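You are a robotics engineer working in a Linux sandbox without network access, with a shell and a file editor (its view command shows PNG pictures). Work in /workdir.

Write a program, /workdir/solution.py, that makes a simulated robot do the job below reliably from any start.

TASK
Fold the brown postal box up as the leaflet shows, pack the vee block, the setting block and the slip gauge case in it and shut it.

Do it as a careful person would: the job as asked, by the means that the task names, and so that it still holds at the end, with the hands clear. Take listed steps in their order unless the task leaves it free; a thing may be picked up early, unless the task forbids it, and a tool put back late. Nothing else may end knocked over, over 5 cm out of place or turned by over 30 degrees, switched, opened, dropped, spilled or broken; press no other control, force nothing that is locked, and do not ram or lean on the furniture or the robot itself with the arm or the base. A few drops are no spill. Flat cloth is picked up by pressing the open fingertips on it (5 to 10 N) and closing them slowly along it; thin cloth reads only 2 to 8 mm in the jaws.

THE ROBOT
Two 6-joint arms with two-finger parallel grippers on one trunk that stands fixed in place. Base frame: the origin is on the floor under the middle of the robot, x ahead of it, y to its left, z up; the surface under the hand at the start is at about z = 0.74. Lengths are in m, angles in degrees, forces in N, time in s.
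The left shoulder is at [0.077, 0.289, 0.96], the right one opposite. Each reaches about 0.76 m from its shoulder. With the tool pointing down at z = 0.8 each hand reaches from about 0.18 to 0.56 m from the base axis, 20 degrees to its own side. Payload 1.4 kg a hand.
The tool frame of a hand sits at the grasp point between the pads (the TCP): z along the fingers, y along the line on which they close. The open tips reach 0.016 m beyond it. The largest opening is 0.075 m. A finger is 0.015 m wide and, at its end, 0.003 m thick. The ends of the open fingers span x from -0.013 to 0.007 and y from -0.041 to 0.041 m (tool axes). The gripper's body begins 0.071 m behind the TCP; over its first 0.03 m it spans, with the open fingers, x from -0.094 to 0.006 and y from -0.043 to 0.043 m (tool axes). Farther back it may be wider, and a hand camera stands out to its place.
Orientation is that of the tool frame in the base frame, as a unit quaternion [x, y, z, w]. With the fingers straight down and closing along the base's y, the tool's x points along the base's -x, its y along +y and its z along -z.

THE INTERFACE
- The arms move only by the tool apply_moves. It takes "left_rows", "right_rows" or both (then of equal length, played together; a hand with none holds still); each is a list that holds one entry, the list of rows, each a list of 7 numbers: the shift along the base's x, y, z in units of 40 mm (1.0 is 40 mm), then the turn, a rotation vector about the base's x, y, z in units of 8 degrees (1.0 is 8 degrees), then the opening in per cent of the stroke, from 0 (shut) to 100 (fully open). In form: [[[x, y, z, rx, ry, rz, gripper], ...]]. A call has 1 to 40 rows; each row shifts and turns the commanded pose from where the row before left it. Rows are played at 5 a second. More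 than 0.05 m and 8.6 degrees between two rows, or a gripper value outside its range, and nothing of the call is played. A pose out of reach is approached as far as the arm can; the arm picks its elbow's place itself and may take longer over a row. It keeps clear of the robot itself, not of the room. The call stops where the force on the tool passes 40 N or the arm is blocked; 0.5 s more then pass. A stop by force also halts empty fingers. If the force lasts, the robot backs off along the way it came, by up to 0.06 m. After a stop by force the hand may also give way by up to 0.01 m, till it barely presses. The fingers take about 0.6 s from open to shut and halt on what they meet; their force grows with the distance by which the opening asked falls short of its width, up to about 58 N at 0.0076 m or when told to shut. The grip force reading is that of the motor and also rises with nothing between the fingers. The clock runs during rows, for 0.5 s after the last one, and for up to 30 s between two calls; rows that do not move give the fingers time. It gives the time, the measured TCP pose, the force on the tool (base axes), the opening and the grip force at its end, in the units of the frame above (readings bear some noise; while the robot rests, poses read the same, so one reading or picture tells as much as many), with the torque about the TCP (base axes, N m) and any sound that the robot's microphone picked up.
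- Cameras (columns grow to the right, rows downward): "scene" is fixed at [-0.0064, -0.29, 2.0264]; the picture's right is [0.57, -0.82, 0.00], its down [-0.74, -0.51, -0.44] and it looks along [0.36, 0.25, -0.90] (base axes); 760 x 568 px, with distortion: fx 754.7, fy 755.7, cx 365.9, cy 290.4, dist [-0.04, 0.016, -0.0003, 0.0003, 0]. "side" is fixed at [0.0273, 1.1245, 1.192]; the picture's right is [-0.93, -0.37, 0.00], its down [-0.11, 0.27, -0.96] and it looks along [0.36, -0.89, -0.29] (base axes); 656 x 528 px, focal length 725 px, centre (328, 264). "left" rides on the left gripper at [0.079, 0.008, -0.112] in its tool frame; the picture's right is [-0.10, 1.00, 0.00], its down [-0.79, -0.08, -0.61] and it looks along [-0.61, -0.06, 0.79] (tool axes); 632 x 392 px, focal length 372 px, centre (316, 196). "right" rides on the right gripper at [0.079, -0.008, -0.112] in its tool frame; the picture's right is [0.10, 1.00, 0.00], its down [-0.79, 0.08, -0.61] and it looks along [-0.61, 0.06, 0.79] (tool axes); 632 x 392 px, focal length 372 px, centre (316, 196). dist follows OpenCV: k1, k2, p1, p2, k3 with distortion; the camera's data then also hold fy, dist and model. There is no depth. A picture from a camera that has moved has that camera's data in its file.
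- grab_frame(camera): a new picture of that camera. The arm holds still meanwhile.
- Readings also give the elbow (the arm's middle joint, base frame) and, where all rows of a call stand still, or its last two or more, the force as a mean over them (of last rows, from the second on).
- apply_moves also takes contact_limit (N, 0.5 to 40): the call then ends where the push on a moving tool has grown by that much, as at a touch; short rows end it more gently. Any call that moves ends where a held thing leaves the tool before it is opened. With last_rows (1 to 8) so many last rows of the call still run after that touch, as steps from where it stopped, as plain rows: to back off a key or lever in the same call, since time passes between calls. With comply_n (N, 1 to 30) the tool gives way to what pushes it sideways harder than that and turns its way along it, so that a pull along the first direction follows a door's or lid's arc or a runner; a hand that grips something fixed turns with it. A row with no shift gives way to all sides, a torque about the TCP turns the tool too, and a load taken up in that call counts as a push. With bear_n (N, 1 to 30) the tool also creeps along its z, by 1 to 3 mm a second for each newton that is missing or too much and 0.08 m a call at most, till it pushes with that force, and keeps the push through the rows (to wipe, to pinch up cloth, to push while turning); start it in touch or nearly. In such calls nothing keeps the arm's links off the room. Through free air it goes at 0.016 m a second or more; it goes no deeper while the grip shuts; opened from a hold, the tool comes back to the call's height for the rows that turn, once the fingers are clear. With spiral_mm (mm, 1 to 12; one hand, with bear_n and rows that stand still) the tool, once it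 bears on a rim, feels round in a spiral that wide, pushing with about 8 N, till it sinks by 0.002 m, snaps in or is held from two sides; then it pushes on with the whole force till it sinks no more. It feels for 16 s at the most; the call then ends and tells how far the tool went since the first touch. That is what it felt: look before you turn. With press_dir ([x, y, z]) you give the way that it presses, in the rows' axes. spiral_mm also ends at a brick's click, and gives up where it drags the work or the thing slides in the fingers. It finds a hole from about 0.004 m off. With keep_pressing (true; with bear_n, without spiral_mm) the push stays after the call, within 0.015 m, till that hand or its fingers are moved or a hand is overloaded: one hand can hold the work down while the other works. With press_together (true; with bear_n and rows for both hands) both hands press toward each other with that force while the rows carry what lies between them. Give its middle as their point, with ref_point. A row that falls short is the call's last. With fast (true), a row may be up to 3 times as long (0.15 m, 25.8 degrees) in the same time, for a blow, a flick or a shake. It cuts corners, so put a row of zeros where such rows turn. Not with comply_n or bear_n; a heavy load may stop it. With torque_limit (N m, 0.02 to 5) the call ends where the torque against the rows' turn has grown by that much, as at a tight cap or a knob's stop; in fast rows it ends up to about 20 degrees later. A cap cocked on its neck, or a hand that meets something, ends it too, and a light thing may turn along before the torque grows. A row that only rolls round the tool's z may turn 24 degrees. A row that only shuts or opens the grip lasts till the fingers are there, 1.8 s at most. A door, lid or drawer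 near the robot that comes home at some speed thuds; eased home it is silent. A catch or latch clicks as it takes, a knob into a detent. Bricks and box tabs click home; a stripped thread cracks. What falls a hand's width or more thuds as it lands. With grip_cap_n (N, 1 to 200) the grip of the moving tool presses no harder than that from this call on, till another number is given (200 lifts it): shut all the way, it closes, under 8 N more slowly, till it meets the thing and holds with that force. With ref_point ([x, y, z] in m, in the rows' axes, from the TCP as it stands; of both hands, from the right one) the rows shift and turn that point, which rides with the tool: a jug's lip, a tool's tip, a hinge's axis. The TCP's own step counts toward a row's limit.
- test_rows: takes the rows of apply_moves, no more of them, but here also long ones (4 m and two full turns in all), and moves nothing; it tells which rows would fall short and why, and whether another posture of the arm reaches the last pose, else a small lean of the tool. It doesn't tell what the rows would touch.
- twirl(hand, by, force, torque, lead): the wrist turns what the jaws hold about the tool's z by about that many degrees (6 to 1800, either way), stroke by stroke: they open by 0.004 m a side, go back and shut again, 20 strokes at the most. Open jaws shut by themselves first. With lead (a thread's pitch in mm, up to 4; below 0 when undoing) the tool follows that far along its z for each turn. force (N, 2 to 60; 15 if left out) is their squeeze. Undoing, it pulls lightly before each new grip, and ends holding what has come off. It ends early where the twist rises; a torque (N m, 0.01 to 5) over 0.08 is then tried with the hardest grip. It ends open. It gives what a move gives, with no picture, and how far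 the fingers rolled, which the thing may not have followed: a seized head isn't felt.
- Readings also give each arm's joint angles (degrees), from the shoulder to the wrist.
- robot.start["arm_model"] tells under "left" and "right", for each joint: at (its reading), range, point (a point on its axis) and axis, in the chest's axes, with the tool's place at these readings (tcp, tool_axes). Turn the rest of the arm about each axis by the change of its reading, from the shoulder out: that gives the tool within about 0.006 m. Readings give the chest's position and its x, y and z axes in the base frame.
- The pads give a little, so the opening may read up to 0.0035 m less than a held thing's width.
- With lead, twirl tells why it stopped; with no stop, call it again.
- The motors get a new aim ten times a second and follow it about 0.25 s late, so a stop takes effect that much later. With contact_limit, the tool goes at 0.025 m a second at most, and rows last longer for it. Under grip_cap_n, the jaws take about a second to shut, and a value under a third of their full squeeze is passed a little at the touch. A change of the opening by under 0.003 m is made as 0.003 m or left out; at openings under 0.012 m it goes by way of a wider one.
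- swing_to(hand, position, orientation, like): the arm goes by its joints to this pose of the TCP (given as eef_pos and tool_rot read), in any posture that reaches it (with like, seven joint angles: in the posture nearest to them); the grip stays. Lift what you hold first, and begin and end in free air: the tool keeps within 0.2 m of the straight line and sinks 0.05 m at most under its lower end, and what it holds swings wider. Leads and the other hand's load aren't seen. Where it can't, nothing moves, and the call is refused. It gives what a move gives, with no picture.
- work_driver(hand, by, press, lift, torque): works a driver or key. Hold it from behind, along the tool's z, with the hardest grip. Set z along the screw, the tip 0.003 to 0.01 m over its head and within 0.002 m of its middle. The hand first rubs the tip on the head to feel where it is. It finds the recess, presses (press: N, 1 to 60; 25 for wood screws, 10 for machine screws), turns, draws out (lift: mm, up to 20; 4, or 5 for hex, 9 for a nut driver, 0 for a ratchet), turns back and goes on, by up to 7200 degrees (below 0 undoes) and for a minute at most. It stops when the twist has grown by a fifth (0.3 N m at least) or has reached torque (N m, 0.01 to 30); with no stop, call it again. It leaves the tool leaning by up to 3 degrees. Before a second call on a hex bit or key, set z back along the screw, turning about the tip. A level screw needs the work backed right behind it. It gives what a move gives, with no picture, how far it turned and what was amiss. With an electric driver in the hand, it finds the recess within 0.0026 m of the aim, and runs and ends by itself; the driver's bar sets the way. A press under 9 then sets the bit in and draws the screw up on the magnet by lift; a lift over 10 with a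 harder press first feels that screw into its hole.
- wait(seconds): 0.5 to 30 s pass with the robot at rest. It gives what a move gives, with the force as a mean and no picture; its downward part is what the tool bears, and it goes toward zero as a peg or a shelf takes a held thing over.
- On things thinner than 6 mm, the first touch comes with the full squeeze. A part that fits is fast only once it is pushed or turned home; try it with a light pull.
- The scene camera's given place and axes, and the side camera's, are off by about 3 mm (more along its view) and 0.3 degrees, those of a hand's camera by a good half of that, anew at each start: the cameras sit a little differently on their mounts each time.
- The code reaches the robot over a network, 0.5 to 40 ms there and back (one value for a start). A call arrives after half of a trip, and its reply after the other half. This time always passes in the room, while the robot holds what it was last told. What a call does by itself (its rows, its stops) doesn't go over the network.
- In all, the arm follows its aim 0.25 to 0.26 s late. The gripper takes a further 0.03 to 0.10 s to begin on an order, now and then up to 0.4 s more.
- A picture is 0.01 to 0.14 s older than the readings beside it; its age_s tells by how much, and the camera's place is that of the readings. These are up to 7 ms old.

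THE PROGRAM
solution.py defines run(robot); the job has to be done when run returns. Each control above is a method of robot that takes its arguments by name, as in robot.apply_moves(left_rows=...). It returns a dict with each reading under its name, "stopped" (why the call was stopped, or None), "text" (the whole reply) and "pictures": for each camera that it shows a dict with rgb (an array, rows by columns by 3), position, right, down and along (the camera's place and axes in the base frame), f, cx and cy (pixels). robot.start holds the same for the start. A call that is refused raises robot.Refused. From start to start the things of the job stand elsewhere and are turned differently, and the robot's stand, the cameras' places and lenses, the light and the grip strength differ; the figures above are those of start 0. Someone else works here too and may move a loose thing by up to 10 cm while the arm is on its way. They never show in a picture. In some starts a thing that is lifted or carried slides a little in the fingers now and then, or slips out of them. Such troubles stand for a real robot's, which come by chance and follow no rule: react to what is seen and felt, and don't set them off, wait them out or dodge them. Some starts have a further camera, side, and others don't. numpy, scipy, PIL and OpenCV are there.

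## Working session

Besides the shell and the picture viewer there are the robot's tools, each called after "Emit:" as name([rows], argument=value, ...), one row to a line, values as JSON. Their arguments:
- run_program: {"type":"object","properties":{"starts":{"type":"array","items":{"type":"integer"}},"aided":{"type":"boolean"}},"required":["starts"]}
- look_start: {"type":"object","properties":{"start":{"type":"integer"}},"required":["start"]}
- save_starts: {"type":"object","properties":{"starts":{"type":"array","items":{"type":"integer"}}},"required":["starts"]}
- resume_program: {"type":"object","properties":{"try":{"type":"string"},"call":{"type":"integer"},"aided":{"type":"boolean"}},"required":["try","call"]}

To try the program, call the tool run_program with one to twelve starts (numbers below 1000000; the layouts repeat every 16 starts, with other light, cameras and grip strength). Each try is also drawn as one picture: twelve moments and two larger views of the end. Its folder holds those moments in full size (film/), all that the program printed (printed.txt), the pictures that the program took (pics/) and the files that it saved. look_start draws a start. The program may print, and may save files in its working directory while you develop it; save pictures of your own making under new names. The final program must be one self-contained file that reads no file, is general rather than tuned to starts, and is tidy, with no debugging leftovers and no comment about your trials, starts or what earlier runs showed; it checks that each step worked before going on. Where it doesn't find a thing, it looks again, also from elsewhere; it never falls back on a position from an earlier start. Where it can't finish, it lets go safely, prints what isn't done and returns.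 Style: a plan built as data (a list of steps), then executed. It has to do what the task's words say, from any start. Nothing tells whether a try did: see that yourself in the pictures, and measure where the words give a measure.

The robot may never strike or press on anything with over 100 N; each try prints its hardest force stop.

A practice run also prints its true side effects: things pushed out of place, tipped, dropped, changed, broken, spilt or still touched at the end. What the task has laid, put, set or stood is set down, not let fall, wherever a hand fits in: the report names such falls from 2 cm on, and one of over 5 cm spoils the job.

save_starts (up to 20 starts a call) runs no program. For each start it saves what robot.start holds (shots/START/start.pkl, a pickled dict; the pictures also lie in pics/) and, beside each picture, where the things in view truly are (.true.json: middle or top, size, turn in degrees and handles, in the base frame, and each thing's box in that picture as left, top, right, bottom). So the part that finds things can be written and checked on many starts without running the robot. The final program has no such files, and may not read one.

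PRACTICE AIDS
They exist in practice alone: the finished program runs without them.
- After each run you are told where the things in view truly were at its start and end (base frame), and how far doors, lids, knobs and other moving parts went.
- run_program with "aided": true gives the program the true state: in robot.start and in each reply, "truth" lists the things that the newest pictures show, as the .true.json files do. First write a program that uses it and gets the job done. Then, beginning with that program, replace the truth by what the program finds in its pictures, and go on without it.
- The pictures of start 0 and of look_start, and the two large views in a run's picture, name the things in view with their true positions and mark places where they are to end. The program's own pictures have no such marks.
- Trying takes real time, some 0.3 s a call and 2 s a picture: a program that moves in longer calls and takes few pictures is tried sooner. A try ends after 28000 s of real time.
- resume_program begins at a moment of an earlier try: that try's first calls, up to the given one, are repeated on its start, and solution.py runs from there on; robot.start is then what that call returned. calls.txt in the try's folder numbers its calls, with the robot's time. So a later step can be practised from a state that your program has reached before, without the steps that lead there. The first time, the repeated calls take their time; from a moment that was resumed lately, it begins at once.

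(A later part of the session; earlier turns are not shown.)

Emit:
run_program(starts=[1008,4035,9008,9016,9018,9027,9040,9053])

```text
start 1008: the program ran to its end; ended at 1447 s after 665 calls; force stops 0; side effects: none; picture: runs/182_start1008/film.png
truly, at the start (base frame, m): brown postal box middle [0.37, 0.101, 0.741], turned 39.0 degrees; vee block middle [0.513, -0.14, 0.752], turned -109.0 degrees; brown postal box inside top [0.369, 0.102, 0.743], turned 39.0 degrees; setting block middle [0.63, -0.214, 0.75], turned -19.0 degrees; slip gauge case middle [0.442, -0.224, 0.751], turned 87.0 degrees; brown postal box left side middle [0.292, 0.038, 0.741], turned to 0.0 degrees (shut 90.0, open 0.0); brown postal box left back ear middle [0.236, 0.108, 0.741], turned to 0.0 degrees (shut 90.0, open 0.0); brown postal box left front ear middle [0.349, -0.034, 0.741], turned to 0.0 degrees (shut 90.0, open 0.0); brown postal box back wall middle [0.314, 0.171, 0.741], turned to -0.0 degrees (shut 90.0, open 0.0); brown postal box front wall middle [0.427, 0.03, 0.741], turned to -0.0 degrees (shut 90.0, open 0.0); brown postal box left lid wing middle [0.188, 0.183, 0.741], turned to 0.0 degrees (shut 90.0, open 0.0); brown postal box wall top middle [0.441, 0.012, 0.741], turned to 0.0 degrees (shut 90.0, open 0.0); brown postal box inner wall middle [0.455, -0.005, 0.741], turned to 0.0 degrees (shut 90.0, open 0.0); brown postal box lid middle [0.26, 0.238, 0.741], turned to 0.0 degrees (shut 90.0, open 0.0); brown postal box right side middle [0.449, 0.163, 0.741], turned to 0.0 degrees (shut 90.0, open 0.0); brown postal box right back ear middle [0.393, 0.233, 0.741], turned to 0.0 degrees (shut 90.0, open 0.0)
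truly, at the end (base frame, m): brown postal box middle [0.399, 0.069, 0.741], turned -12.0 degrees; vee block middle [0.432, 0.034, 0.755], turned -102.0 degrees; brown postal box inside top [0.4, 0.071, 0.743], turned -12.0 degrees; setting block middle [0.36, 0.049, 0.753], turned -12.0 degrees; slip gauge case middle [0.402, 0.1, 0.754], turned -12.0 degrees; brown postal box left back ear middle [0.356, 0.148, 0.76], turned to 89.3 degrees (shut 90.0, open 0.0); brown postal box back wall middle [0.415, 0.14, 0.761], turned to 86.8 degrees (shut 90.0, open 0.0); brown postal box left lid wing middle [0.326, 0.09, 0.764], turned to 93.3 degrees (shut 90.0, open 0.0); brown postal box left side middle [0.32, 0.086, 0.761], turned to 91.4 degrees (shut 90.0, open 0.0); brown postal box wall top middle [0.385, 0.002, 0.779], turned to 90.4 degrees (shut 90.0, open 0.0); brown postal box right back ear middle [0.472, 0.123, 0.76], turned to 89.3 degrees (shut 90.0, open 0.0); brown postal box lid middle [0.401, 0.076, 0.778], turned to 94.4 degrees (shut 90.0, open 0.0); brown postal box front wall middle [0.384, -0.001, 0.761], turned to 89.2 degrees (shut 90.0, open 0.0); brown postal box left front ear middle [0.329, 0.014, 0.76], turned to 89.5 degrees (shut 90.0, open 0.0); brown postal box inner wall middle [0.386, 0.006, 0.761], turned to 88.6 degrees (shut 90.0, open 0.0); brown postal box lid flap middle [0.386, 0.01, 0.762], turned to 84.9 degrees (shut 90.0, open 0.0)
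truly, parts that move: brown postal box left side turns from 90 (shut) to 0 (open) degrees: 0 at the start, -0.8 to 151.4 on the way, 91.4 at the end; brown postal box left back ear turns from 90 (shut) to 0 (open) degrees: 0 at the start, -42.2 to 89.3 on the way, 89.3 at the end; brown postal box left front ear turns from 90 (shut) to 0 (open) degrees: 0 at the start, -40.2 to 90 on the way, 89.5 at the end; brown postal box back wall turns from 90 (shut) to 0 (open) degrees: -0 at the start, -0.3 to 90.7 on the way, 86.8 at the end; brown postal box front wall turns from 90 (shut) to 0 (open) degrees: -0 at the start, -0 to 90.7 on the way, 89.2 at the end; brown postal box left lid wing turns from 90 (shut) to 0 (open) degrees: 0 at the start, -0.2 to 138.3 on the way, 93.3 at the end; brown postal box wall top turns from 90 (shut) to 0 (open) degrees: 0 at the start, 0 to 97.9 on the way, 90.4 at the end; brown postal box inner wall turns from 90 (shut) to 0 (open) degrees: 0 at the start, 0 to 107.8 on the way, 88.6 at the end

start 4035: the program ran to its end; ended at 1150 s after 536 calls; force stops 0; side effects: none; picture: runs/182_start4035/film.png
truly, at the start (base frame, m): brown postal box middle [0.397, 0.093, 0.741], turned -73.0 degrees; vee block middle [0.354, -0.113, 0.752], turned 177.0 degrees; brown postal box inside top [0.398, 0.093, 0.743], turned -73.0 degrees; setting block middle [0.438, -0.135, 0.75], turned -26.0 degrees; slip gauge case middle [0.566, -0.158, 0.751], turned -71.0 degrees; brown postal box front wall middle [0.31, 0.066, 0.741], turned to -0.0 degrees (shut 90.0, open 0.0); brown postal box left front ear middle [0.28, 0.162, 0.741], turned to -0.0 degrees (shut 90.0, open 0.0); brown postal box wall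 top middle [0.288, 0.06, 0.741], turned to -0.0 degrees (shut 90.0, open 0.0); brown postal box inner wall middle [0.267, 0.054, 0.741], turned to -0.0 degrees (shut 90.0, open 0.0); brown postal box left side middle [0.368, 0.189, 0.741], turned to 0.0 degrees (shut 90.0, open 0.0); brown postal box right front ear middle [0.338, -0.03, 0.741], turned to 0.0 degrees (shut 90.0, open 0.0); brown postal box right side middle [0.426, -0.004, 0.741], turned to 0.0 degrees (shut 90.0, open 0.0); brown postal box back wall middle [0.484, 0.119, 0.741], turned to -0.0 degrees (shut 90.0, open 0.0); brown postal box left back ear middle [0.454, 0.215, 0.741], turned to 0.0 degrees (shut 90.0, open 0.0); brown postal box right back ear middle [0.512, 0.022, 0.741], turned to 0.0 degrees (shut 90.0, open 0.0); brown postal box lid middle [0.566, 0.143, 0.741], turned to -0.0 degrees (shut 90.0, open 0.0)
truly, at the end (base frame, m): brown postal box middle [0.399, 0.085, 0.741], turned 3.0 degrees; vee block middle [0.438, 0.065, 0.755], turned -88.0 degrees; brown postal box inside top [0.399, 0.087, 0.743], turned 3.0 degrees; setting block middle [0.37, 0.054, 0.753], turned 3.0 degrees; slip gauge case middle [0.397, 0.119, 0.754], turned 3.0 degrees; brown postal box left back ear middle [0.336, 0.15, 0.759], turned to 89.4 degrees (shut 90.0, open 0.0); brown postal box back wall middle [0.395, 0.158, 0.761], turned to 86.7 degrees (shut 90.0, open 0.0); brown postal box right back ear middle [0.455, 0.157, 0.76], turned to 89.2 degrees (shut 90.0, open 0.0); brown postal box lid middle [0.399, 0.092, 0.779], turned to 94.0 degrees (shut 90.0, open 0.0); brown postal box left lid wing middle [0.323, 0.085, 0.764], turned to 92.2 degrees (shut 90.0, open 0.0); brown postal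 box left side middle [0.318, 0.08, 0.761], turned to 91.9 degrees (shut 90.0, open 0.0); brown postal box left front ear middle [0.346, 0.014, 0.759], turned to 89.5 degrees (shut 90.0, open 0.0); brown postal box wall top middle [0.403, 0.017, 0.779], turned to 89.6 degrees (shut 90.0, open 0.0); brown postal box right lid wing middle [0.476, 0.094, 0.764], turned to 89.8 degrees (shut 90.0, open 0.0); brown postal box front wall middle [0.403, 0.013, 0.761], turned to 89.2 degrees (shut 90.0, open 0.0); brown postal box inner wall middle [0.403, 0.021, 0.761], turned to 89.4 degrees (shut 90.0, open 0.0)
truly, parts that move: brown postal box front wall turns from 90 (shut) to 0 (open) degrees: -0 at the start, -0 to 90.7 on the way, 89.2 at the end; brown postal box left front ear turns from 90 (shut) to 0 (open) degrees: -0 at the start, -41.3 to 91.4 on the way, 89.5 at the end; brown postal box wall top turns from 90 (shut) to 0 (open) degrees: -0 at the start, -0 to 98.4 on the way, 89.6 at the end; brown postal box inner wall turns from 90 (shut) to 0 (open) degrees: -0 at the start, -0 to 112.7 on the way, 89.4 at the end; brown postal box left side turns from 90 (shut) to 0 (open) degrees: 0 at the start, 0 to 152.9 on the way, 91.9 at the end; brown postal box right front ear turns from 90 (shut) to 0 (open) degrees: 0 at the start, -29.9 to 92.6 on the way, 89.5 at the end; brown postal box right side turns from 90 (shut) to 0 (open) degrees: 0 at the start, 0 to 146.6 on the way, 89.5 at the end; brown postal box back wall turns from 90 (shut) to 0 (open) degrees: -0 at the start, -0.2 to 90.7 on the way, 86.7 at the end
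pack the slip gauge case: stopped in row 5 (right hand): the held thing left the tool; the commanded pose is now the measured one

start 9008: the program ran to its end; ended at 1131 s after 501 calls; force stops 0; side effects: none; picture: runs/182_start9008/film.png
truly, at the start (base frame, m): brown postal box middle [0.37, 0.101, 0.741], turned 39.0 degrees; vee block middle [0.513, -0.14, 0.752], turned -109.0 degrees; brown postal box inside top [0.369, 0.102, 0.743], turned 39.0 degrees; setting block middle [0.63, -0.214, 0.75], turned -19.0 degrees; slip gauge case middle [0.442, -0.224, 0.751], turned 87.0 degrees; brown postal box left side middle [0.292, 0.038, 0.741], turned to 0.0 degrees (shut 90.0, open 0.0); brown postal box left back ear middle [0.236, 0.108, 0.741], turned to 0.0 degrees (shut 90.0, open 0.0); brown postal box left front ear middle [0.349, -0.034, 0.741], turned to 0.0 degrees (shut 90.0, open 0.0); brown postal box back wall middle [0.314, 0.171, 0.741], turned to -0.0 degrees (shut 90.0, open 0.0); brown postal box left lid wing middle [0.188, 0.183, 0.741], turned to 0.0 degrees (shut 90.0, open 0.0); brown postal box front wall middle [0.427, 0.03, 0.741], turned to -0.0 degrees (shut 90.0, open 0.0); brown postal box inner wall middle [0.455, -0.005, 0.741], turned to 0.0 degrees (shut 90.0, open 0.0); brown postal box wall top middle [0.441, 0.012, 0.741], turned to 0.0 degrees (shut 90.0, open 0.0); brown postal box lid middle [0.26, 0.238, 0.741], turned to 0.0 degrees (shut 90.0, open 0.0); brown postal box right side middle [0.449, 0.163, 0.741], turned to 0.0 degrees (shut 90.0, open 0.0); brown postal box right back ear middle [0.393, 0.233, 0.741], turned to 0.0 degrees (shut 90.0, open 0.0)
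truly, at the end (base frame, m): brown postal box middle [0.398, 0.071, 0.741], turned -14.0 degrees; vee block middle [0.427, 0.036, 0.755], turned -103.0 degrees; brown postal box inside top [0.398, 0.072, 0.743], turned -14.0 degrees; setting block middle [0.359, 0.051, 0.753], turned -13.0 degrees; slip gauge case middle [0.405, 0.109, 0.754], turned -13.0 degrees; brown postal box left back ear middle [0.356, 0.151, 0.76], turned to 89.4 degrees (shut 90.0, open 0.0); brown postal box back wall middle [0.415, 0.141, 0.761], turned to 87.8 degrees (shut 90.0, open 0.0); brown postal box left lid wing middle [0.325, 0.093, 0.762], turned to 94.3 degrees (shut 90.0, open 0.0); brown postal box left side middle [0.319, 0.09, 0.761], turned to 91.5 degrees (shut 90.0, open 0.0); brown postal box wall top middle [0.382, 0.004, 0.779], turned to 90.0 degrees (shut 90.0, open 0.0); brown postal box right back ear middle [0.471, 0.123, 0.76], turned to 89.4 degrees (shut 90.0, open 0.0); brown postal box lid middle [0.399, 0.077, 0.776], turned to 95.1 degrees (shut 90.0, open 0.0); brown postal box front wall middle [0.381, 0.001, 0.761], turned to 89.2 degrees (shut 90.0, open 0.0); brown postal box left front ear middle [0.326, 0.018, 0.76], turned to 89.5 degrees (shut 90.0, open 0.0); brown postal box inner wall middle [0.383, 0.008, 0.761], turned to 89.0 degrees (shut 90.0, open 0.0); brown postal box lid flap middle [0.384, 0.012, 0.758], turned to 84.5 degrees (shut 90.0, open 0.0)
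truly, parts that move: brown postal box left side turns from 90 (shut) to 0 (open) degrees: 0 at the start, -0.7 to 149.8 on the way, 91.5 at the end; brown postal box left back ear turns from 90 (shut) to 0 (open) degrees: 0 at the start, -42.3 to 89.4 on the way, 89.4 at the end; brown postal box left front ear turns from 90 (shut) to 0 (open) degrees: 0 at the start, -39.9 to 90 on the way, 89.5 at the end; brown postal box back wall turns from 90 (shut) to 0 (open) degrees: -0 at the start, -0.3 to 90.7 on the way, 87.8 at the end; brown postal box left lid wing turns from 90 (shut) to 0 (open) degrees: 0 at the start, 0 to 146.5 on the way, 94.3 at the end; brown postal box front wall turns from 90 (shut) to 0 (open) degrees: -0 at the start, -0 to 90.7 on the way, 89.2 at the end; brown postal box inner wall turns from 90 (shut) to 0 (open) degrees: 0 at the start, 0 to 115.7 on the way, 89 at the end; brown postal box wall top turns from 90 (shut) to 0 (open) degrees: 0 at the start, 0 to 97.8 on the way, 90 at the end
pack the setting block: stopped in row 13 (right hand): the held thing left the tool; the commanded pose is now the measured one

start 9016: the program ran to its end; ended at 1166 s after 533 calls; force stops 0; side effects: none; picture: runs/182_start9016/film.png
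truly, at the start (base frame, m): brown postal box middle [0.4, 0.185, 0.741], turned 11.0 degrees; vee block middle [0.441, -0.069, 0.752], turned -178.0 degrees; brown postal box inside top [0.4, 0.187, 0.743], turned 11.0 degrees; setting block middle [0.628, 0.003, 0.75], turned -154.0 degrees; slip gauge case middle [0.62, 0.161, 0.751], turned 163.0 degrees; brown postal box left back ear middle [0.284, 0.255, 0.741], turned to 0.0 degrees (shut 90.0, open 0.0); brown postal box left side middle [0.301, 0.166, 0.741], turned to 0.0 degrees (shut 90.0, open 0.0); brown postal box back wall middle [0.383, 0.274, 0.741], turned to -0.0 degrees (shut 90.0, open 0.0); brown postal box left lid wing middle [0.277, 0.344, 0.741], turned to 0.0 degrees (shut 90.0, open 0.0); brown postal box lid middle [0.367, 0.358, 0.741], turned to 0.0 degrees (shut 90.0, open 0.0); brown postal box left front ear middle [0.318, 0.076, 0.741], turned to 0.0 degrees (shut 90.0, open 0.0); brown postal box front wall middle [0.417, 0.096, 0.741], turned to -0.0 degrees (shut 90.0, open 0.0); brown postal box right back ear middle [0.482, 0.292, 0.741], turned to 0.0 degrees (shut 90.0, open 0.0); brown postal box right side middle [0.499, 0.204, 0.741], turned to 0.0 degrees (shut 90.0, open 0.0); brown postal box wall top middle [0.421, 0.074, 0.741], turned to 0.0 degrees (shut 90.0, open 0.0); brown postal box inner wall middle [0.425, 0.052, 0.741], turned to 0.0 degrees (shut 90.0, open 0.0)
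truly, at the end (base frame, m): brown postal box middle [0.425, 0.067, 0.741], turned -13.0 degrees; vee block middle [0.453, 0.033, 0.755], turned 78.0 degrees; brown postal box inside top [0.425, 0.069, 0.743], turned -13.0 degrees; setting block middle [0.388, 0.05, 0.753], turned 167.0 degrees; slip gauge case middle [0.428, 0.1, 0.754], turned 168.0 degrees; box leaflet middle [0.582, 0.471, 0.873], turned -46.0 degrees; brown postal box left back ear middle [0.382, 0.147, 0.759], turned to 89.4 degrees (shut 90.0, open 0.0); brown postal box back wall middle [0.441, 0.138, 0.761], turned to 86.9 degrees (shut 90.0, open 0.0); brown postal box left lid wing middle [0.352, 0.089, 0.762], turned to 93.4 degrees (shut 90.0, open 0.0); brown postal box left side middle [0.346, 0.085, 0.761], turned to 92.0 degrees (shut 90.0, open 0.0); brown postal box wall top middle [0.41, 0.0, 0.779], turned to 90.7 degrees (shut 90.0, open 0.0); brown postal box left front ear middle [0.354, 0.013, 0.759], turned to 89.5 degrees (shut 90.0, open 0.0); brown postal box front wall middle [0.409, -0.003, 0.761], turned to 89.2 degrees (shut 90.0, open 0.0); brown postal box lid middle [0.426, 0.074, 0.776], turned to 95.9 degrees (shut 90.0, open 0.0); brown postal box right back ear middle [0.498, 0.121, 0.76], turned to 89.3 degrees (shut 90.0, open 0.0); brown postal box inner wall middle [0.41, 0.004, 0.761], turned to 88.2 degrees (shut 90.0, open 0.0)
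truly, parts that move: brown postal box left back ear turns from 90 (shut) to 0 (open) degrees: 0 at the start, -40.5 to 89.4 on the way, 89.4 at the end; brown postal box left side turns from 90 (shut) to 0 (open) degrees: 0 at the start, -0.9 to 149.6 on the way, 92 at the end; brown postal box back wall turns from 90 (shut) to 0 (open) degrees: -0 at the start, -0.2 to 90.7 on the way, 86.9 at the end; brown postal box left lid wing turns from 90 (shut) to 0 (open) degrees: 0 at the start, -0.2 to 142 on the way, 93.4 at the end; brown postal box lid turns from 90 (shut) to 0 (open) degrees: 0 at the start, -1.1 to 95.9 on the way, 95.9 at the end; brown postal box left front ear turns from 90 (shut) to 0 (open) degrees: 0 at the start, -39.5 to 95 on the way, 89.5 at the end; brown postal box front wall turns from 90 (shut) to 0 (open) degrees: -0 at the start, -0.1 to 90.7 on the way, 89.2 at the end; brown postal box right back ear turns from 90 (shut) to 0 (open) degrees: 0 at the start, -40 to 89.3 on the way, 89.3 at the end

start 9018: the program ran to its end; ended at 1287 s after 587 calls; force stops 0; side effects: none; picture: runs/182_start9018/film.png
truly, at the start (base frame, m): brown postal box middle [0.454, 0.24, 0.741], turned -18.0 degrees; vee block middle [0.722, 0.026, 0.752], turned 140.0 degrees; brown postal box inside top [0.455, 0.242, 0.743], turned -18.0 degrees; setting block middle [0.466, -0.09, 0.75], turned 66.0 degrees; slip gauge case middle [0.558, 0.012, 0.751], turned 5.0 degrees; brown postal box left side middle [0.358, 0.271, 0.741], turned to 0.0 degrees (shut 90.0, open 0.0); brown postal box left front ear middle [0.33, 0.184, 0.741], turned to 0.0 degrees (shut 90.0, open 0.0); brown postal box front wall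 middle [0.426, 0.154, 0.741], turned to -0.0 degrees (shut 90.0, open 0.0); brown postal box wall top middle [0.419, 0.132, 0.741], turned to 0.0 degrees (shut 90.0, open 0.0); brown postal box inner wall middle [0.412, 0.112, 0.741], turned to 0.0 degrees (shut 90.0, open 0.0); brown postal box left back ear middle [0.387, 0.357, 0.741], turned to 0.0 degrees (shut 90.0, open 0.0); brown postal box back wall middle [0.482, 0.326, 0.741], turned to -0.0 degrees (shut 90.0, open 0.0); brown postal box right side middle [0.55, 0.209, 0.741], turned to 0.0 degrees (shut 90.0, open 0.0); brown postal box right front ear middle [0.521, 0.122, 0.741], turned to 0.0 degrees (shut 90.0, open 0.0); brown postal box left lid wing middle [0.423, 0.438, 0.741], turned to 0.0 degrees (shut 90.0, open 0.0); brown postal box right back ear middle [0.577, 0.295, 0.741], turned to 0.0 degrees (shut 90.0, open 0.0)
truly, at the end (base frame, m): brown postal box middle [0.4, 0.135, 0.741], turned -11.0 degrees; vee block middle [0.434, 0.104, 0.755], turned 80.0 degrees; brown postal box inside top [0.4, 0.136, 0.743], turned -11.0 degrees; setting block middle [0.364, 0.112, 0.753], turned -11.0 degrees; slip gauge case middle [0.409, 0.171, 0.754], turned -10.0 degrees; brown postal box left back ear middle [0.355, 0.213, 0.759], turned to 89.4 degrees (shut 90.0, open 0.0); brown postal box back wall middle [0.414, 0.206, 0.761], turned to 86.5 degrees (shut 90.0, open 0.0); brown postal box left lid wing middle [0.326, 0.154, 0.767], turned to 91.5 degrees (shut 90.0, open 0.0); brown postal box left side middle [0.321, 0.15, 0.761], turned to 92.0 degrees (shut 90.0, open 0.0); brown postal box lid middle [0.401, 0.142, 0.781], turned to 92.3 degrees (shut 90.0, open 0.0); brown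 postal box right back ear middle [0.472, 0.19, 0.76], turned to 89.2 degrees (shut 90.0, open 0.0); brown postal box right lid wing middle [0.476, 0.124, 0.767], turned to 91.2 degrees (shut 90.0, open 0.0); brown postal box left front ear middle [0.33, 0.079, 0.759], turned to 89.5 degrees (shut 90.0, open 0.0); brown postal box lid flap middle [0.388, 0.075, 0.767], turned to 86.6 degrees (shut 90.0, open 0.0); brown postal box wall top middle [0.387, 0.067, 0.779], turned to 91.3 degrees (shut 90.0, open 0.0); brown postal box right side middle [0.48, 0.119, 0.761], turned to 89.4 degrees (shut 90.0, open 0.0)
truly, parts that move: brown postal box left side turns from 90 (shut) to 0 (open) degrees: 0 at the start, -0.4 to 148.6 on the way, 92 at the end; brown postal box left front ear turns from 90 (shut) to 0 (open) degrees: 0 at the start, -34.2 to 90 on the way, 89.5 at the end; brown postal box front wall turns from 90 (shut) to 0 (open) degrees: -0 at the start, -0.1 to 90.7 on the way, 89.2 at the end; brown postal box wall top turns from 90 (shut) to 0 (open) degrees: 0 at the start, 0 to 97.6 on the way, 91.3 at the end; brown postal box inner wall turns from 90 (shut) to 0 (open) degrees: 0 at the start, 0 to 113.2 on the way, 87.7 at the end; brown postal box left back ear turns from 90 (shut) to 0 (open) degrees: 0 at the start, -28.8 to 90 on the way, 89.4 at the end; brown postal box back wall turns from 90 (shut) to 0 (open) degrees: -0 at the start, -0.1 to 90.7 on the way, 86.5 at the end; brown postal box right side turns from 90 (shut) to 0 (open) degrees: 0 at the start, 0 to 150.3 on the way, 89.4 at the end

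start 9027: the program ran to its end; ended at 1041 s after 473 calls; force stops 0; side effects: none; picture: runs/182_start9027/film.png
truly, at the start (base frame, m): brown postal box middle [0.397, 0.093, 0.741], turned -73.0 degrees; vee block middle [0.354, -0.113, 0.752], turned 177.0 degrees; brown postal box inside top [0.398, 0.093, 0.743], turned -73.0 degrees; setting block middle [0.438, -0.135, 0.75], turned -26.0 degrees; slip gauge case middle [0.566, -0.158, 0.751], turned -71.0 degrees; brown postal box left front ear middle [0.28, 0.162, 0.741], turned to -0.0 degrees (shut 90.0, open 0.0); brown postal box front wall middle [0.31, 0.067, 0.741], turned to -0.0 degrees (shut 90.0, open 0.0); brown postal box wall top middle [0.288, 0.06, 0.741], turned to -0.0 degrees (shut 90.0, open 0.0); brown postal box inner wall middle [0.267, 0.054, 0.741], turned to -0.0 degrees (shut 90.0, open 0.0); brown postal box left side middle [0.368, 0.189, 0.741], turned to 0.0 degrees (shut 90.0, open 0.0); brown postal box right front ear middle [0.338, -0.03, 0.741], turned to 0.0 degrees (shut 90.0, open 0.0); brown postal box right side middle [0.426, -0.004, 0.741], turned to 0.0 degrees (shut 90.0, open 0.0); brown postal box left back ear middle [0.454, 0.215, 0.741], turned to 0.0 degrees (shut 90.0, open 0.0); brown postal box back wall middle [0.484, 0.119, 0.741], turned to -0.0 degrees (shut 90.0, open 0.0); brown postal box right back ear middle [0.512, 0.023, 0.741], turned to 0.0 degrees (shut 90.0, open 0.0); brown postal box lid middle [0.566, 0.143, 0.741], turned to -0.0 degrees (shut 90.0, open 0.0)
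truly, at the end (base frame, m): brown postal box middle [0.438, 0.074, 0.741], turned -13.0 degrees; vee block middle [0.467, 0.046, 0.755], turned -103.0 degrees; brown postal box inside top [0.439, 0.076, 0.743], turned -13.0 degrees; setting block middle [0.401, 0.057, 0.753], turned -12.0 degrees; slip gauge case middle [0.447, 0.115, 0.754], turned -11.0 degrees; brown postal box left back ear middle [0.396, 0.154, 0.759], turned to 89.4 degrees (shut 90.0, open 0.0); brown postal box back wall middle [0.455, 0.145, 0.761], turned to 86.7 degrees (shut 90.0, open 0.0); brown postal box left lid wing middle [0.366, 0.096, 0.764], turned to 95.0 degrees (shut 90.0, open 0.0); brown postal box left side middle [0.36, 0.092, 0.761], turned to 92.0 degrees (shut 90.0, open 0.0); brown postal box lid middle [0.44, 0.081, 0.778], turned to 94.2 degrees (shut 90.0, open 0.0); brown postal box wall top middle [0.423, 0.007, 0.779], turned to 90.6 degrees (shut 90.0, open 0.0); brown postal box left front ear middle [0.367, 0.02, 0.759], turned to 89.5 degrees (shut 90.0, open 0.0); brown postal box front wall middle [0.422, 0.004, 0.761], turned to 89.2 degrees (shut 90.0, open 0.0); brown postal box right back ear middle [0.512, 0.127, 0.76], turned to 89.2 degrees (shut 90.0, open 0.0); brown postal box inner wall middle [0.423, 0.011, 0.761], turned to 88.3 degrees (shut 90.0, open 0.0); brown postal box lid flap middle [0.424, 0.015, 0.762], turned to 85.0 degrees (shut 90.0, open 0.0)
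truly, parts that move: brown postal box left front ear turns from 90 (shut) to 0 (open) degrees: -0 at the start, -40.6 to 90 on the way, 89.5 at the end; brown postal box front wall turns from 90 (shut) to 0 (open) degrees: -0 at the start, -0 to 90.7 on the way, 89.2 at the end; brown postal box wall top turns from 90 (shut) to 0 (open) degrees: -0 at the start, -0 to 97.7 on the way, 90.6 at the end; brown postal box inner wall turns from 90 (shut) to 0 (open) degrees: -0 at the start, -0 to 114.8 on the way, 88.3 at the end; brown postal box left side turns from 90 (shut) to 0 (open) degrees: 0 at the start, 0 to 150.4 on the way, 92 at the end; brown postal box right front ear turns from 90 (shut) to 0 (open) degrees: 0 at the start, -34.4 to 90 on the way, 89.5 at the end; brown postal box right side turns from 90 (shut) to 0 (open) degrees: 0 at the start, 0 to 150.3 on the way, 90 at the end; brown postal box left back ear turns from 90 (shut) to 0 (open) degrees: 0 at the start, -36.6 to 90.1 on the way, 89.4 at the end

start 9040: the program ran to its end; ended at 1091 s after 468 calls; force stops 0; side effects: none; picture: runs/182_start9040/film.png
truly, at the start (base frame, m): brown postal box middle [0.37, 0.101, 0.741], turned 39.0 degrees; vee block middle [0.513, -0.14, 0.752], turned -109.0 degrees; brown postal box inside top [0.369, 0.102, 0.743], turned 39.0 degrees; setting block middle [0.63, -0.214, 0.75], turned -19.0 degrees; slip gauge case middle [0.442, -0.224, 0.751], turned 87.0 degrees; brown postal box left side middle [0.292, 0.038, 0.741], turned to 0.0 degrees (shut 90.0, open 0.0); brown postal box back wall middle [0.314, 0.171, 0.741], turned to -0.0 degrees (shut 90.0, open 0.0); brown postal box left back ear middle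 [0.236, 0.108, 0.741], turned to 0.0 degrees (shut 90.0, open 0.0); brown postal box front wall middle [0.427, 0.03, 0.741], turned to -0.0 degrees (shut 90.0, open 0.0); brown postal box left front ear middle [0.349, -0.034, 0.741], turned to 0.0 degrees (shut 90.0, open 0.0); brown postal box right side middle [0.449, 0.163, 0.741], turned to 0.0 degrees (shut 90.0, open 0.0); brown postal box wall top middle [0.441, 0.012, 0.741], turned to 0.0 degrees (shut 90.0, open 0.0); brown postal box lid middle [0.26, 0.238, 0.741], turned to 0.0 degrees (shut 90.0, open 0.0); brown postal box left lid wing middle [0.188, 0.183, 0.741], turned to 0.0 degrees (shut 90.0, open 0.0); brown postal box right back ear middle [0.393, 0.233, 0.741], turned to 0.0 degrees (shut 90.0, open 0.0); brown postal box inner wall middle [0.455, -0.005, 0.741], turned to 0.0 degrees (shut 90.0, open 0.0)
truly, at the end (base frame, m): brown postal box middle [0.396, 0.07, 0.741], turned -12.0 degrees; vee block middle [0.429, 0.036, 0.755], turned -103.0 degrees; brown postal box inside top [0.396, 0.071, 0.743], turned -12.0 degrees; setting block middle [0.361, 0.051, 0.753], turned -12.0 degrees; slip gauge case middle [0.4, 0.104, 0.754], turned -12.0 degrees; brown postal box left back ear middle [0.352, 0.149, 0.76], turned to 89.4 degrees (shut 90.0, open 0.0); brown postal box back wall middle [0.411, 0.141, 0.761], turned to 86.9 degrees (shut 90.0, open 0.0); brown postal box left lid wing middle [0.323, 0.091, 0.762], turned to 94.3 degrees (shut 90.0, open 0.0); brown postal box left side middle [0.317, 0.087, 0.761], turned to 91.8 degrees (shut 90.0, open 0.0); brown postal box wall top middle [0.382, 0.003, 0.779], turned to 89.8 degrees (shut 90.0, open 0.0); brown postal box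 right back ear middle [0.468, 0.124, 0.76], turned to 89.3 degrees (shut 90.0, open 0.0); brown postal box lid middle [0.397, 0.077, 0.776], turned to 95.8 degrees (shut 90.0, open 0.0); brown postal box front wall middle [0.381, -0.001, 0.761], turned to 89.2 degrees (shut 90.0, open 0.0); brown postal box left front ear middle [0.325, 0.015, 0.76], turned to 89.5 degrees (shut 90.0, open 0.0); brown postal box inner wall middle [0.382, 0.006, 0.761], turned to 89.2 degrees (shut 90.0, open 0.0); brown postal box lid flap middle [0.383, 0.011, 0.758], turned to 83.5 degrees (shut 90.0, open 0.0)
truly, parts that move: brown postal box left side turns from 90 (shut) to 0 (open) degrees: 0 at the start, -0.7 to 153.7 on the way, 91.8 at the end; brown postal box back wall turns from 90 (shut) to 0 (open) degrees: -0 at the start, -0.3 to 90.7 on the way, 86.9 at the end; brown postal box left back ear turns from 90 (shut) to 0 (open) degrees: 0 at the start, -54.7 to 89.4 on the way, 89.4 at the end; brown postal box front wall turns from 90 (shut) to 0 (open) degrees: -0 at the start, -0 to 90.7 on the way, 89.2 at the end; brown postal box left front ear turns from 90 (shut) to 0 (open) degrees: 0 at the start, -52.6 to 90 on the way, 89.5 at the end; brown postal box right side turns from 90 (shut) to 0 (open) degrees: 0 at the start, 0 to 144.7 on the way, 90.1 at the end; brown postal box wall top turns from 90 (shut) to 0 (open) degrees: 0 at the start, 0 to 97.9 on the way, 89.8 at the end; brown postal box lid turns from 90 (shut) to 0 (open) degrees: 0 at the start, -0.9 to 95.8 on the way, 95.8 at the end

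start 9053: the program ran to its end; ended at 1053 s after 479 calls; force stops 0; side effects: none; picture: runs/182_start9053/film.png
truly, at the start (base frame, m): brown postal box middle [0.387, 0.067, 0.741], turned -58.0 degrees; vee block middle [0.435, -0.087, 0.752], turned -70.0 degrees; brown postal box inside top [0.389, 0.067, 0.743], turned -58.0 degrees; setting block middle [0.521, -0.191, 0.75], turned 27.0 degrees; slip gauge case middle [0.309, -0.175, 0.751], turned -102.0 degrees; brown postal box right front ear middle [0.363, -0.067, 0.741], turned to 0.0 degrees (shut 90.0, open 0.0); brown postal box left front ear middle [0.257, 0.103, 0.741], turned to 0.0 degrees (shut 90.0, open 0.0); brown postal box front wall middle [0.31, 0.019, 0.741], turned to -0.0 degrees (shut 90.0, open 0.0); brown postal box wall top middle [0.291, 0.007, 0.741], turned to 0.0 degrees (shut 90.0, open 0.0); brown postal box inner wall middle [0.273, -0.005, 0.741], turned to 0.0 degrees (shut 90.0, open 0.0); brown postal box right side middle [0.441, -0.019, 0.741], turned to 0.0 degrees (shut 90.0, open 0.0); brown postal box left side middle [0.334, 0.152, 0.741], turned to 0.0 degrees (shut 90.0, open 0.0); brown postal box left back ear middle [0.411, 0.199, 0.741], turned to 0.0 degrees (shut 90.0, open 0.0); brown postal box back wall middle [0.465, 0.114, 0.741], turned to -0.0 degrees (shut 90.0, open 0.0); brown postal box right back ear middle [0.517, 0.029, 0.741], turned to 0.0 degrees (shut 90.0, open 0.0); brown postal box left lid wing middle [0.491, 0.238, 0.741], turned to 0.0 degrees (shut 90.0, open 0.0)
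truly, at the end (base frame, m): brown postal box middle [0.399, 0.075, 0.741], turned -13.0 degrees; vee block middle [0.435, 0.044, 0.755], turned -103.0 degrees; brown postal box inside top [0.399, 0.076, 0.743], turned -13.0 degrees; setting block middle [0.365, 0.052, 0.753], turned -13.0 degrees; slip gauge case middle [0.398, 0.116, 0.754], turned -13.0 degrees; brown postal box left back ear middle [0.356, 0.154, 0.759], turned to 89.4 degrees (shut 90.0, open 0.0); brown postal box back wall middle [0.415, 0.146, 0.761], turned to 86.8 degrees (shut 90.0, open 0.0); brown postal box left lid wing middle [0.326, 0.096, 0.763], turned to 94.1 degrees (shut 90.0, open 0.0); brown postal box left side middle [0.32, 0.092, 0.761], turned to 92.0 degrees (shut 90.0, open 0.0); brown postal box right back ear middle [0.472, 0.128, 0.76], turned to 89.3 degrees (shut 90.0, open 0.0); brown postal box lid middle [0.4, 0.082, 0.777], turned to 94.8 degrees (shut 90.0, open 0.0); brown postal box wall top middle [0.384, 0.008, 0.779], turned to 91.2 degrees (shut 90.0, open 0.0); brown postal box front wall middle [0.383, 0.005, 0.761], turned to 89.2 degrees (shut 90.0, open 0.0); brown postal box left front ear middle [0.328, 0.021, 0.759], turned to 89.5 degrees (shut 90.0, open 0.0); brown postal box inner wall middle [0.385, 0.012, 0.761], turned to 87.7 degrees (shut 90.0, open 0.0); brown postal box lid flap middle [0.385, 0.016, 0.761], turned to 84.5 degrees (shut 90.0, open 0.0)
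truly, parts that move: brown postal box right front ear turns from 90 (shut) to 0 (open) degrees: 0 at the start, -28.6 to 93.2 on the way, 89.5 at the end; brown postal box left front ear turns from 90 (shut) to 0 (open) degrees: 0 at the start, -35 to 93.2 on the way, 89.5 at the end; brown postal box front wall turns from 90 (shut) to 0 (open) degrees: -0 at the start, -0 to 90.8 on the way, 89.2 at the end; brown postal box wall top turns from 90 (shut) to 0 (open) degrees: 0 at the start, 0 to 98.1 on the way, 91.2 at the end; brown postal box inner wall turns from 90 (shut) to 0 (open) degrees: 0 at the start, 0 to 113.5 on the way, 87.7 at the end; brown postal box right side turns from 90 (shut) to 0 (open) degrees: 0 at the start, 0 to 148.5 on the way, 91.1 at the end; brown postal box left side turns from 90 (shut) to 0 (open) degrees: 0 at the start, 0 to 149 on the way, 92 at the end; brown postal box left back ear turns from 90 (shut) to 0 (open) degrees: 0 at the start, -29.7 to 89.4 on the way, 89.4 at the end
pack the vee block: the vee block is not in the fingers
```

View /workdir/runs/182_start1008/film.png

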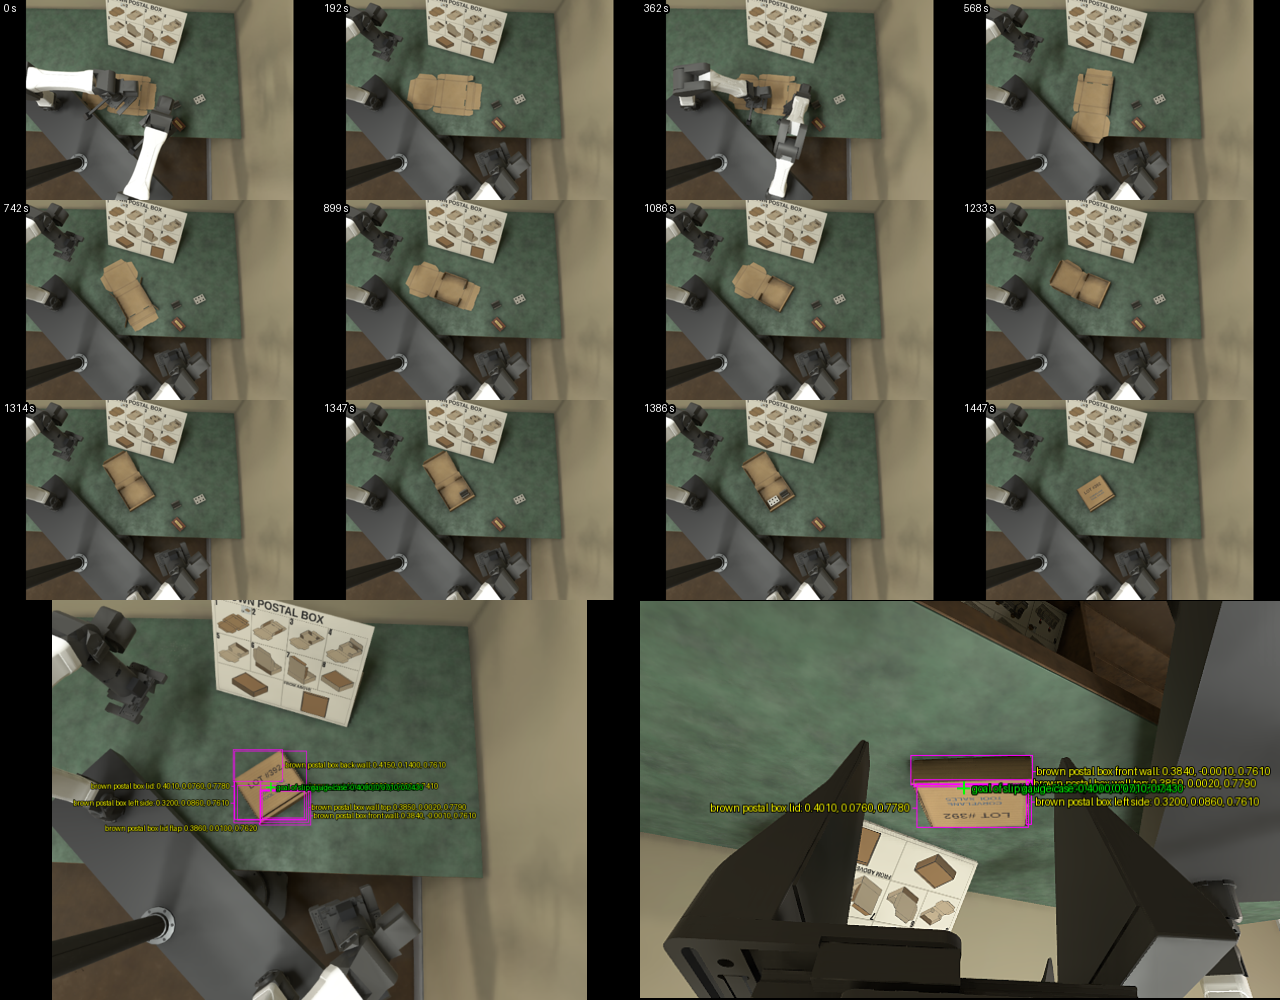

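```bash
cd /workdir && cat dev/brief.py dev/stats.py dev/sol.sh; head -30 runs/182_start1008/calls.txt | cut -c1-150
```

```text
"""compact summary of run logs: python3 dev/brief.py RUN..."""
import sys,glob,re
for r in sys.argv[1:]:
  for d in sorted(glob.glob('/workdir/runs/%03d_*'%int(r))):
    L=open(d+'/log.txt').read().split('\n'); blocks=[]
    for l in L:
        if re.match(r'\d+ ',l): blocks.append([l])
        elif blocks: blocks[-1].append(l)
    print('==',d[14:],L[-2][:100])
    for b,n in zip(blocks,blocks[1:]+[['end']]):
        again=n[0].split()[0]==b[0].split()[0] or (n[0]=='end' and 'LEFT []' not in L[-2]) or (n[0]!='end' and int(n[0].split()[0])<int(b[0].split()[0]))
        odd=[l for l in b[1:] if (': ' in l and 'click' not in l)]
        if odd or (again and not ('pack' in b[0] and 'set_aside' in b[1])):
            print(' ',re.sub(r' +t=\S+| real.*','',b[0]),'|',' '.join(re.sub(r' room.*?#',' #',re.sub(r'\S*ways |box\(-?[01],-?[01],-?[01]\) ','',l.strip()))[:110] for l in b[1:] if l.strip() and not l.startswith(('LEFT','  TEXT stop'))))
"""per-step attempt statistics over run logs: python3 dev/stats.py FIRST_RUN [word]"""
import sys,glob,re,collections
def attempts(first):
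    for f in sorted(glob.glob('/workdir/runs/*/log.txt')):
        run=f.split('/')[-2]
        if int(run[:3])<first: continue
        L=open(f).read().split('\n'); B=[]
        for l in L:
            if re.match(r'\d+ ',l): B.append([l])
            elif B: B[-1].append(l)
        for b,n in zip(B,B[1:]+[None]):
            i=int(b[0].split()[0]); ok=int(n[0].split()[0])>i if n else 'LEFT []' in L[-2]
            m=[re.search(r'(?:Fold|Pack).do.ways (\w+).* room (\S+) merit \S+ #(\w+) \((\S+),(\S+),(\S+)\)',l) for l in b]; m=[x for x in m if x]
            yield dict(run=run,i=i,what=re.sub(r'^\d+ |  t=.*','',b[0]),ok=ok,block=b,hand=m and m[-1][1],room=m and float(m[-1][2]),k=m and m[-1][3],yaw=m and float(m[-1][6]))
if __name__=='__main__':
    C=collections.defaultdict(lambda:[0,0])
    for a in attempts(int(sys.argv[1])): C[a['what']][0]+=not a['ok']; C[a['what']][1]+=1
    print('; '.join('%s %d/%d'%(k,*v) for k,v in C.items() if v[0]))
#!/bin/bash
cat > /workdir/solution.py <<F
import sys; sys.path[:0]=['/workdir/dev','/workdir']
from xp import *
$2
def run(robot): go(robot, $1)
F
1 2.2 s apply_moves
2 3.0 s swing_to
3 5.8 s apply_moves
4 6.5 s swing_to
5 6.5 s grab_frame
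6 6.6 s grab_frame
7 6.7 s grab_frame
8 10.9 s apply_moves
9 10.9 s grab_frame
10 13.1 s apply_moves
11 13.1 s grab_frame
12 14.9 s apply_moves
13 14.9 s grab_frame
14 18.0 s apply_moves
15 21.6 s apply_moves
16 21.6 s grab_frame
17 24.8 s apply_moves
18 24.8 s grab_frame
19 26.9 s apply_moves
20 27.0 s grab_frame
21 30.3 s apply_moves
22 31.1 s grab_frame
23 31.2 s grab_frame
24 31.2 s grab_frame
25 32.7 s grab_frame
26 36.7 s grab_frame
27 40.7 s apply_moves
28 40.7 s grab_frame
29 42.6 s apply_moves
30 43.5 s apply_moves
```

```bash
cd /workdir && dev/sol.sh "last=1, detail=('lift',), tries=5" && grep -n "def feel" -B2 -A22 dev/motion.py && grep -n "def perform" -A32 dev/motion.py && grep -n "def settle" -A14 dev/motion.py
```

```text
242-        self.offset = self.offset + shift
243-
244:    def feel(self, hand):
245-        """Take over where the edge that a finger pushes on has turned out to be."""
246-        way = unit(self.wanted(hand).push * [1, 1, 0])
247-        self.offset = way * np.clip((self.measured(hand).tip - self.wanted(hand).tip) @ way, -0.008, 0.008)
248-
249-    def borne(self, hand):
250-        if self.measured(hand).tip[2] < self.wanted(hand).tip[2] - 0.011:
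251-            raise Trouble('the fingers missed the wall')
252-
253-    def pinched(self, hand):
254-        if not 0.0007 < self.arms[hand].opening < 0.012:
255-            raise Trouble('the fingers did not close on the card')
256-
257-    def doubled(self, hand):
258-        if self.arms[hand].opening > 0.027 or self.measured(hand).tip[2] > self.wanted(hand).tip[2] + 0.018:
259-            raise Trouble('the inner wall did not come down')
260-
261-    def perform(self, hand, keys):
262-        """Go through keys given in the box's frame, and at each note do what it names."""
263-        part, self.offset = [], np.zeros(3)
264-        for key, after in zip(keys, [*keys[1:], None]):
265-            R, t = self.world.box()
266-            part.append(key.within((R, t + self.offset)))
261:    def perform(self, hand, keys):
262-        """Go through keys given in the box's frame, and at each note do what it names."""
263-        part, self.offset = [], np.zeros(3)
264-        for key, after in zip(keys, [*keys[1:], None]):
265-            R, t = self.world.box()
266-            part.append(key.within((R, t + self.offset)))
267-            if key.note or after is None or after.squeeze != key.squeeze:
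268-                self.follow(hand, part)
269-                part = []
270-            if key.note:
271-                getattr(self, key.note)(hand)
272-
273-    def route(self, hand, key):
274-        """Joint angles at the corners of a free way to the key."""
275-        arm, partner = self.arms[hand], self.claim(other(hand))
276-        here, box = self.key_at(hand, arm.goal), (self.world.box(), fold(self.world.angles()))
277-        opening = max(arm.grip, key.opening)
278-
279-        def room(q, opening=opening):
280-            return np.min(list(self.gaps(hand, q, opening, partner, box=box).values()), axis=0)
281-
282-        side = 1 if hand == 'left' else -1
283-        vias = [k.but(back=back, shift=shift) for k in (here, key)
284-                for back, shift in ((40, (0, 0, 20)), (0, (0, 0, 70)), (0, (-30, 0, 150)), (0, (0, 90 * side, 60)))]
285-        q, margin = self.joints(hand, [key, *vias, LOOKOUTS[hand]])
286-        if margin[0] < -1:
287-            raise Trouble(f'out of reach of the {hand} hand')
288-        nodes = np.vstack([arm.goal, q[margin >= -1]])
289-        chance = np.random.default_rng(0)
290-        pairs = chance.integers(len(nodes), size=(40, 2))
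291-        nodes = np.vstack([nodes, np.clip(nodes[pairs].mean(1) + chance.normal(0, 0.3, (40, 6)),
292-                                          *(arm.chain.limits + [0.1, -0.1]).T)])
293-        ends = room(nodes)
222:    def settle(self, hand):
223-        """Nudge the joints that friction holds off their goals."""
224-        arm = self.arms[hand]
225-        for _ in range(2):
226-            if np.linalg.norm(self.measured(hand).tip - self.key_at(hand, arm.goal).tip) < 0.0015:
227-                break
228-            miss = arm.goal - arm.q
229-            grow = np.where(miss * arm.lag > 0, np.minimum(np.abs(miss) / arm.friction(arm.q), 1), 0)
230-            arm.lag = np.where(np.abs(miss) > rad(0.12), np.sign(miss) * (1 + grow), 0)
231-            self.play(hand, [(arm.goal, arm.grip)] * 2)
232-
233-    def trim(self, hand):
234-        """Make up for the sag under a load."""
235-        goal, shift = self.wanted(hand), np.zeros(3)
236-        for _ in range(3):
```

Emit:
run_program(starts=[1008], aided=true)

```text
start 1008: the program ran to its end; ended at 96 s after 71 calls; force stops 0; side effects: none; picture: runs/183_start1008/film.png
truly, at the start (base frame, m): brown postal box middle [0.37, 0.101, 0.741], turned 39.0 degrees; vee block middle [0.513, -0.14, 0.752], turned -109.0 degrees; brown postal box inside top [0.369, 0.102, 0.743], turned 39.0 degrees; setting block middle [0.63, -0.214, 0.75], turned -19.0 degrees; slip gauge case middle [0.442, -0.224, 0.751], turned 87.0 degrees; brown postal box left side middle [0.292, 0.038, 0.741], turned to 0.0 degrees (shut 90.0, open 0.0); brown postal box left back ear middle [0.236, 0.108, 0.741], turned to 0.0 degrees (shut 90.0, open 0.0); brown postal box left front ear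 middle [0.349, -0.034, 0.741], turned to 0.0 degrees (shut 90.0, open 0.0); brown postal box back wall middle [0.314, 0.171, 0.741], turned to -0.0 degrees (shut 90.0, open 0.0); brown postal box front wall middle [0.427, 0.03, 0.741], turned to -0.0 degrees (shut 90.0, open 0.0); brown postal box left lid wing middle [0.188, 0.183, 0.741], turned to 0.0 degrees (shut 90.0, open 0.0); brown postal box wall top middle [0.441, 0.012, 0.741], turned to 0.0 degrees (shut 90.0, open 0.0); brown postal box inner wall middle [0.455, -0.005, 0.741], turned to 0.0 degrees (shut 90.0, open 0.0); brown postal box lid middle [0.26, 0.238, 0.741], turned to 0.0 degrees (shut 90.0, open 0.0); brown postal box right side middle [0.449, 0.163, 0.741], turned to 0.0 degrees (shut 90.0, open 0.0); brown postal box right back ear middle [0.393, 0.233, 0.741], turned to 0.0 degrees (shut 90.0, open 0.0)
truly, at the end (base frame, m): brown postal box middle [0.4, 0.092, 0.742], turned 40.0 degrees; vee block middle [0.513, -0.14, 0.752], turned -109.0 degrees; brown postal box inside top [0.399, 0.094, 0.743], turned 40.0 degrees; setting block middle [0.63, -0.214, 0.75], turned -19.0 degrees; slip gauge case middle [0.442, -0.224, 0.751], turned 87.0 degrees; brown postal box right lid wing middle [0.356, 0.288, 0.742], turned to 0.0 degrees (shut 90.0, open 0.0); brown postal box lid flap middle [0.236, 0.29, 0.742], turned to 0.0 degrees (shut 90.0, open 0.0); brown postal box lid middle [0.288, 0.228, 0.742], turned to 0.0 degrees (shut 90.0, open 0.0); brown postal box right back ear middle [0.42, 0.226, 0.742], turned to 0.0 degrees (shut 90.0, open 0.0); brown postal box back wall middle [0.342, 0.162, 0.742], turned to -0.0 degrees (shut 90.0, open 0.0); brown postal box left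 lid wing middle [0.216, 0.172, 0.742], turned to -0.0 degrees (shut 90.0, open 0.0); brown postal box left front ear middle [0.382, -0.042, 0.742], turned to 0.1 degrees (shut 90.0, open 0.0); brown postal box left back ear middle [0.274, 0.087, 0.762], turned to 66.7 degrees (shut 90.0, open 0.0); brown postal box right side middle [0.478, 0.157, 0.742], turned to 0.0 degrees (shut 90.0, open 0.0); brown postal box left side middle [0.323, 0.028, 0.742], turned to -0.0 degrees (shut 90.0, open 0.0); box leaflet middle [0.679, 0.275, 0.873], turned -63.0 degrees
truly, parts that move: brown postal box left side turns from 90 (shut) to 0 (open) degrees: 0 at the start, -0.1 to 0 on the way, -0 at the end; brown postal box left back ear turns from 90 (shut) to 0 (open) degrees: 0 at the start, 0 to 128.1 on the way, 66.7 at the end; brown postal box left front ear turns from 90 (shut) to 0 (open) degrees: 0 at the start, 0 to 0.1 on the way, 0.1 at the end; brown postal box back wall turns from 90 (shut) to 0 (open) degrees: -0 at the start, -0.1 to -0 on the way, -0 at the end; brown postal box front wall turns from 90 (shut) to 0 (open) degrees: -0 at the start, -0 to -0 on the way, 0 at the end; brown postal box left lid wing turns from 90 (shut) to 0 (open) degrees: 0 at the start, -0.1 to 0 on the way, -0 at the end; brown postal box wall top turns from 90 (shut) to 0 (open) degrees: 0 at the start, 0 to 0 on the way, -0 at the end; brown postal box inner wall turns from 90 (shut) to 0 (open) degrees: 0 at the start, 0 to 0 on the way, -0 at the end
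left: []
```

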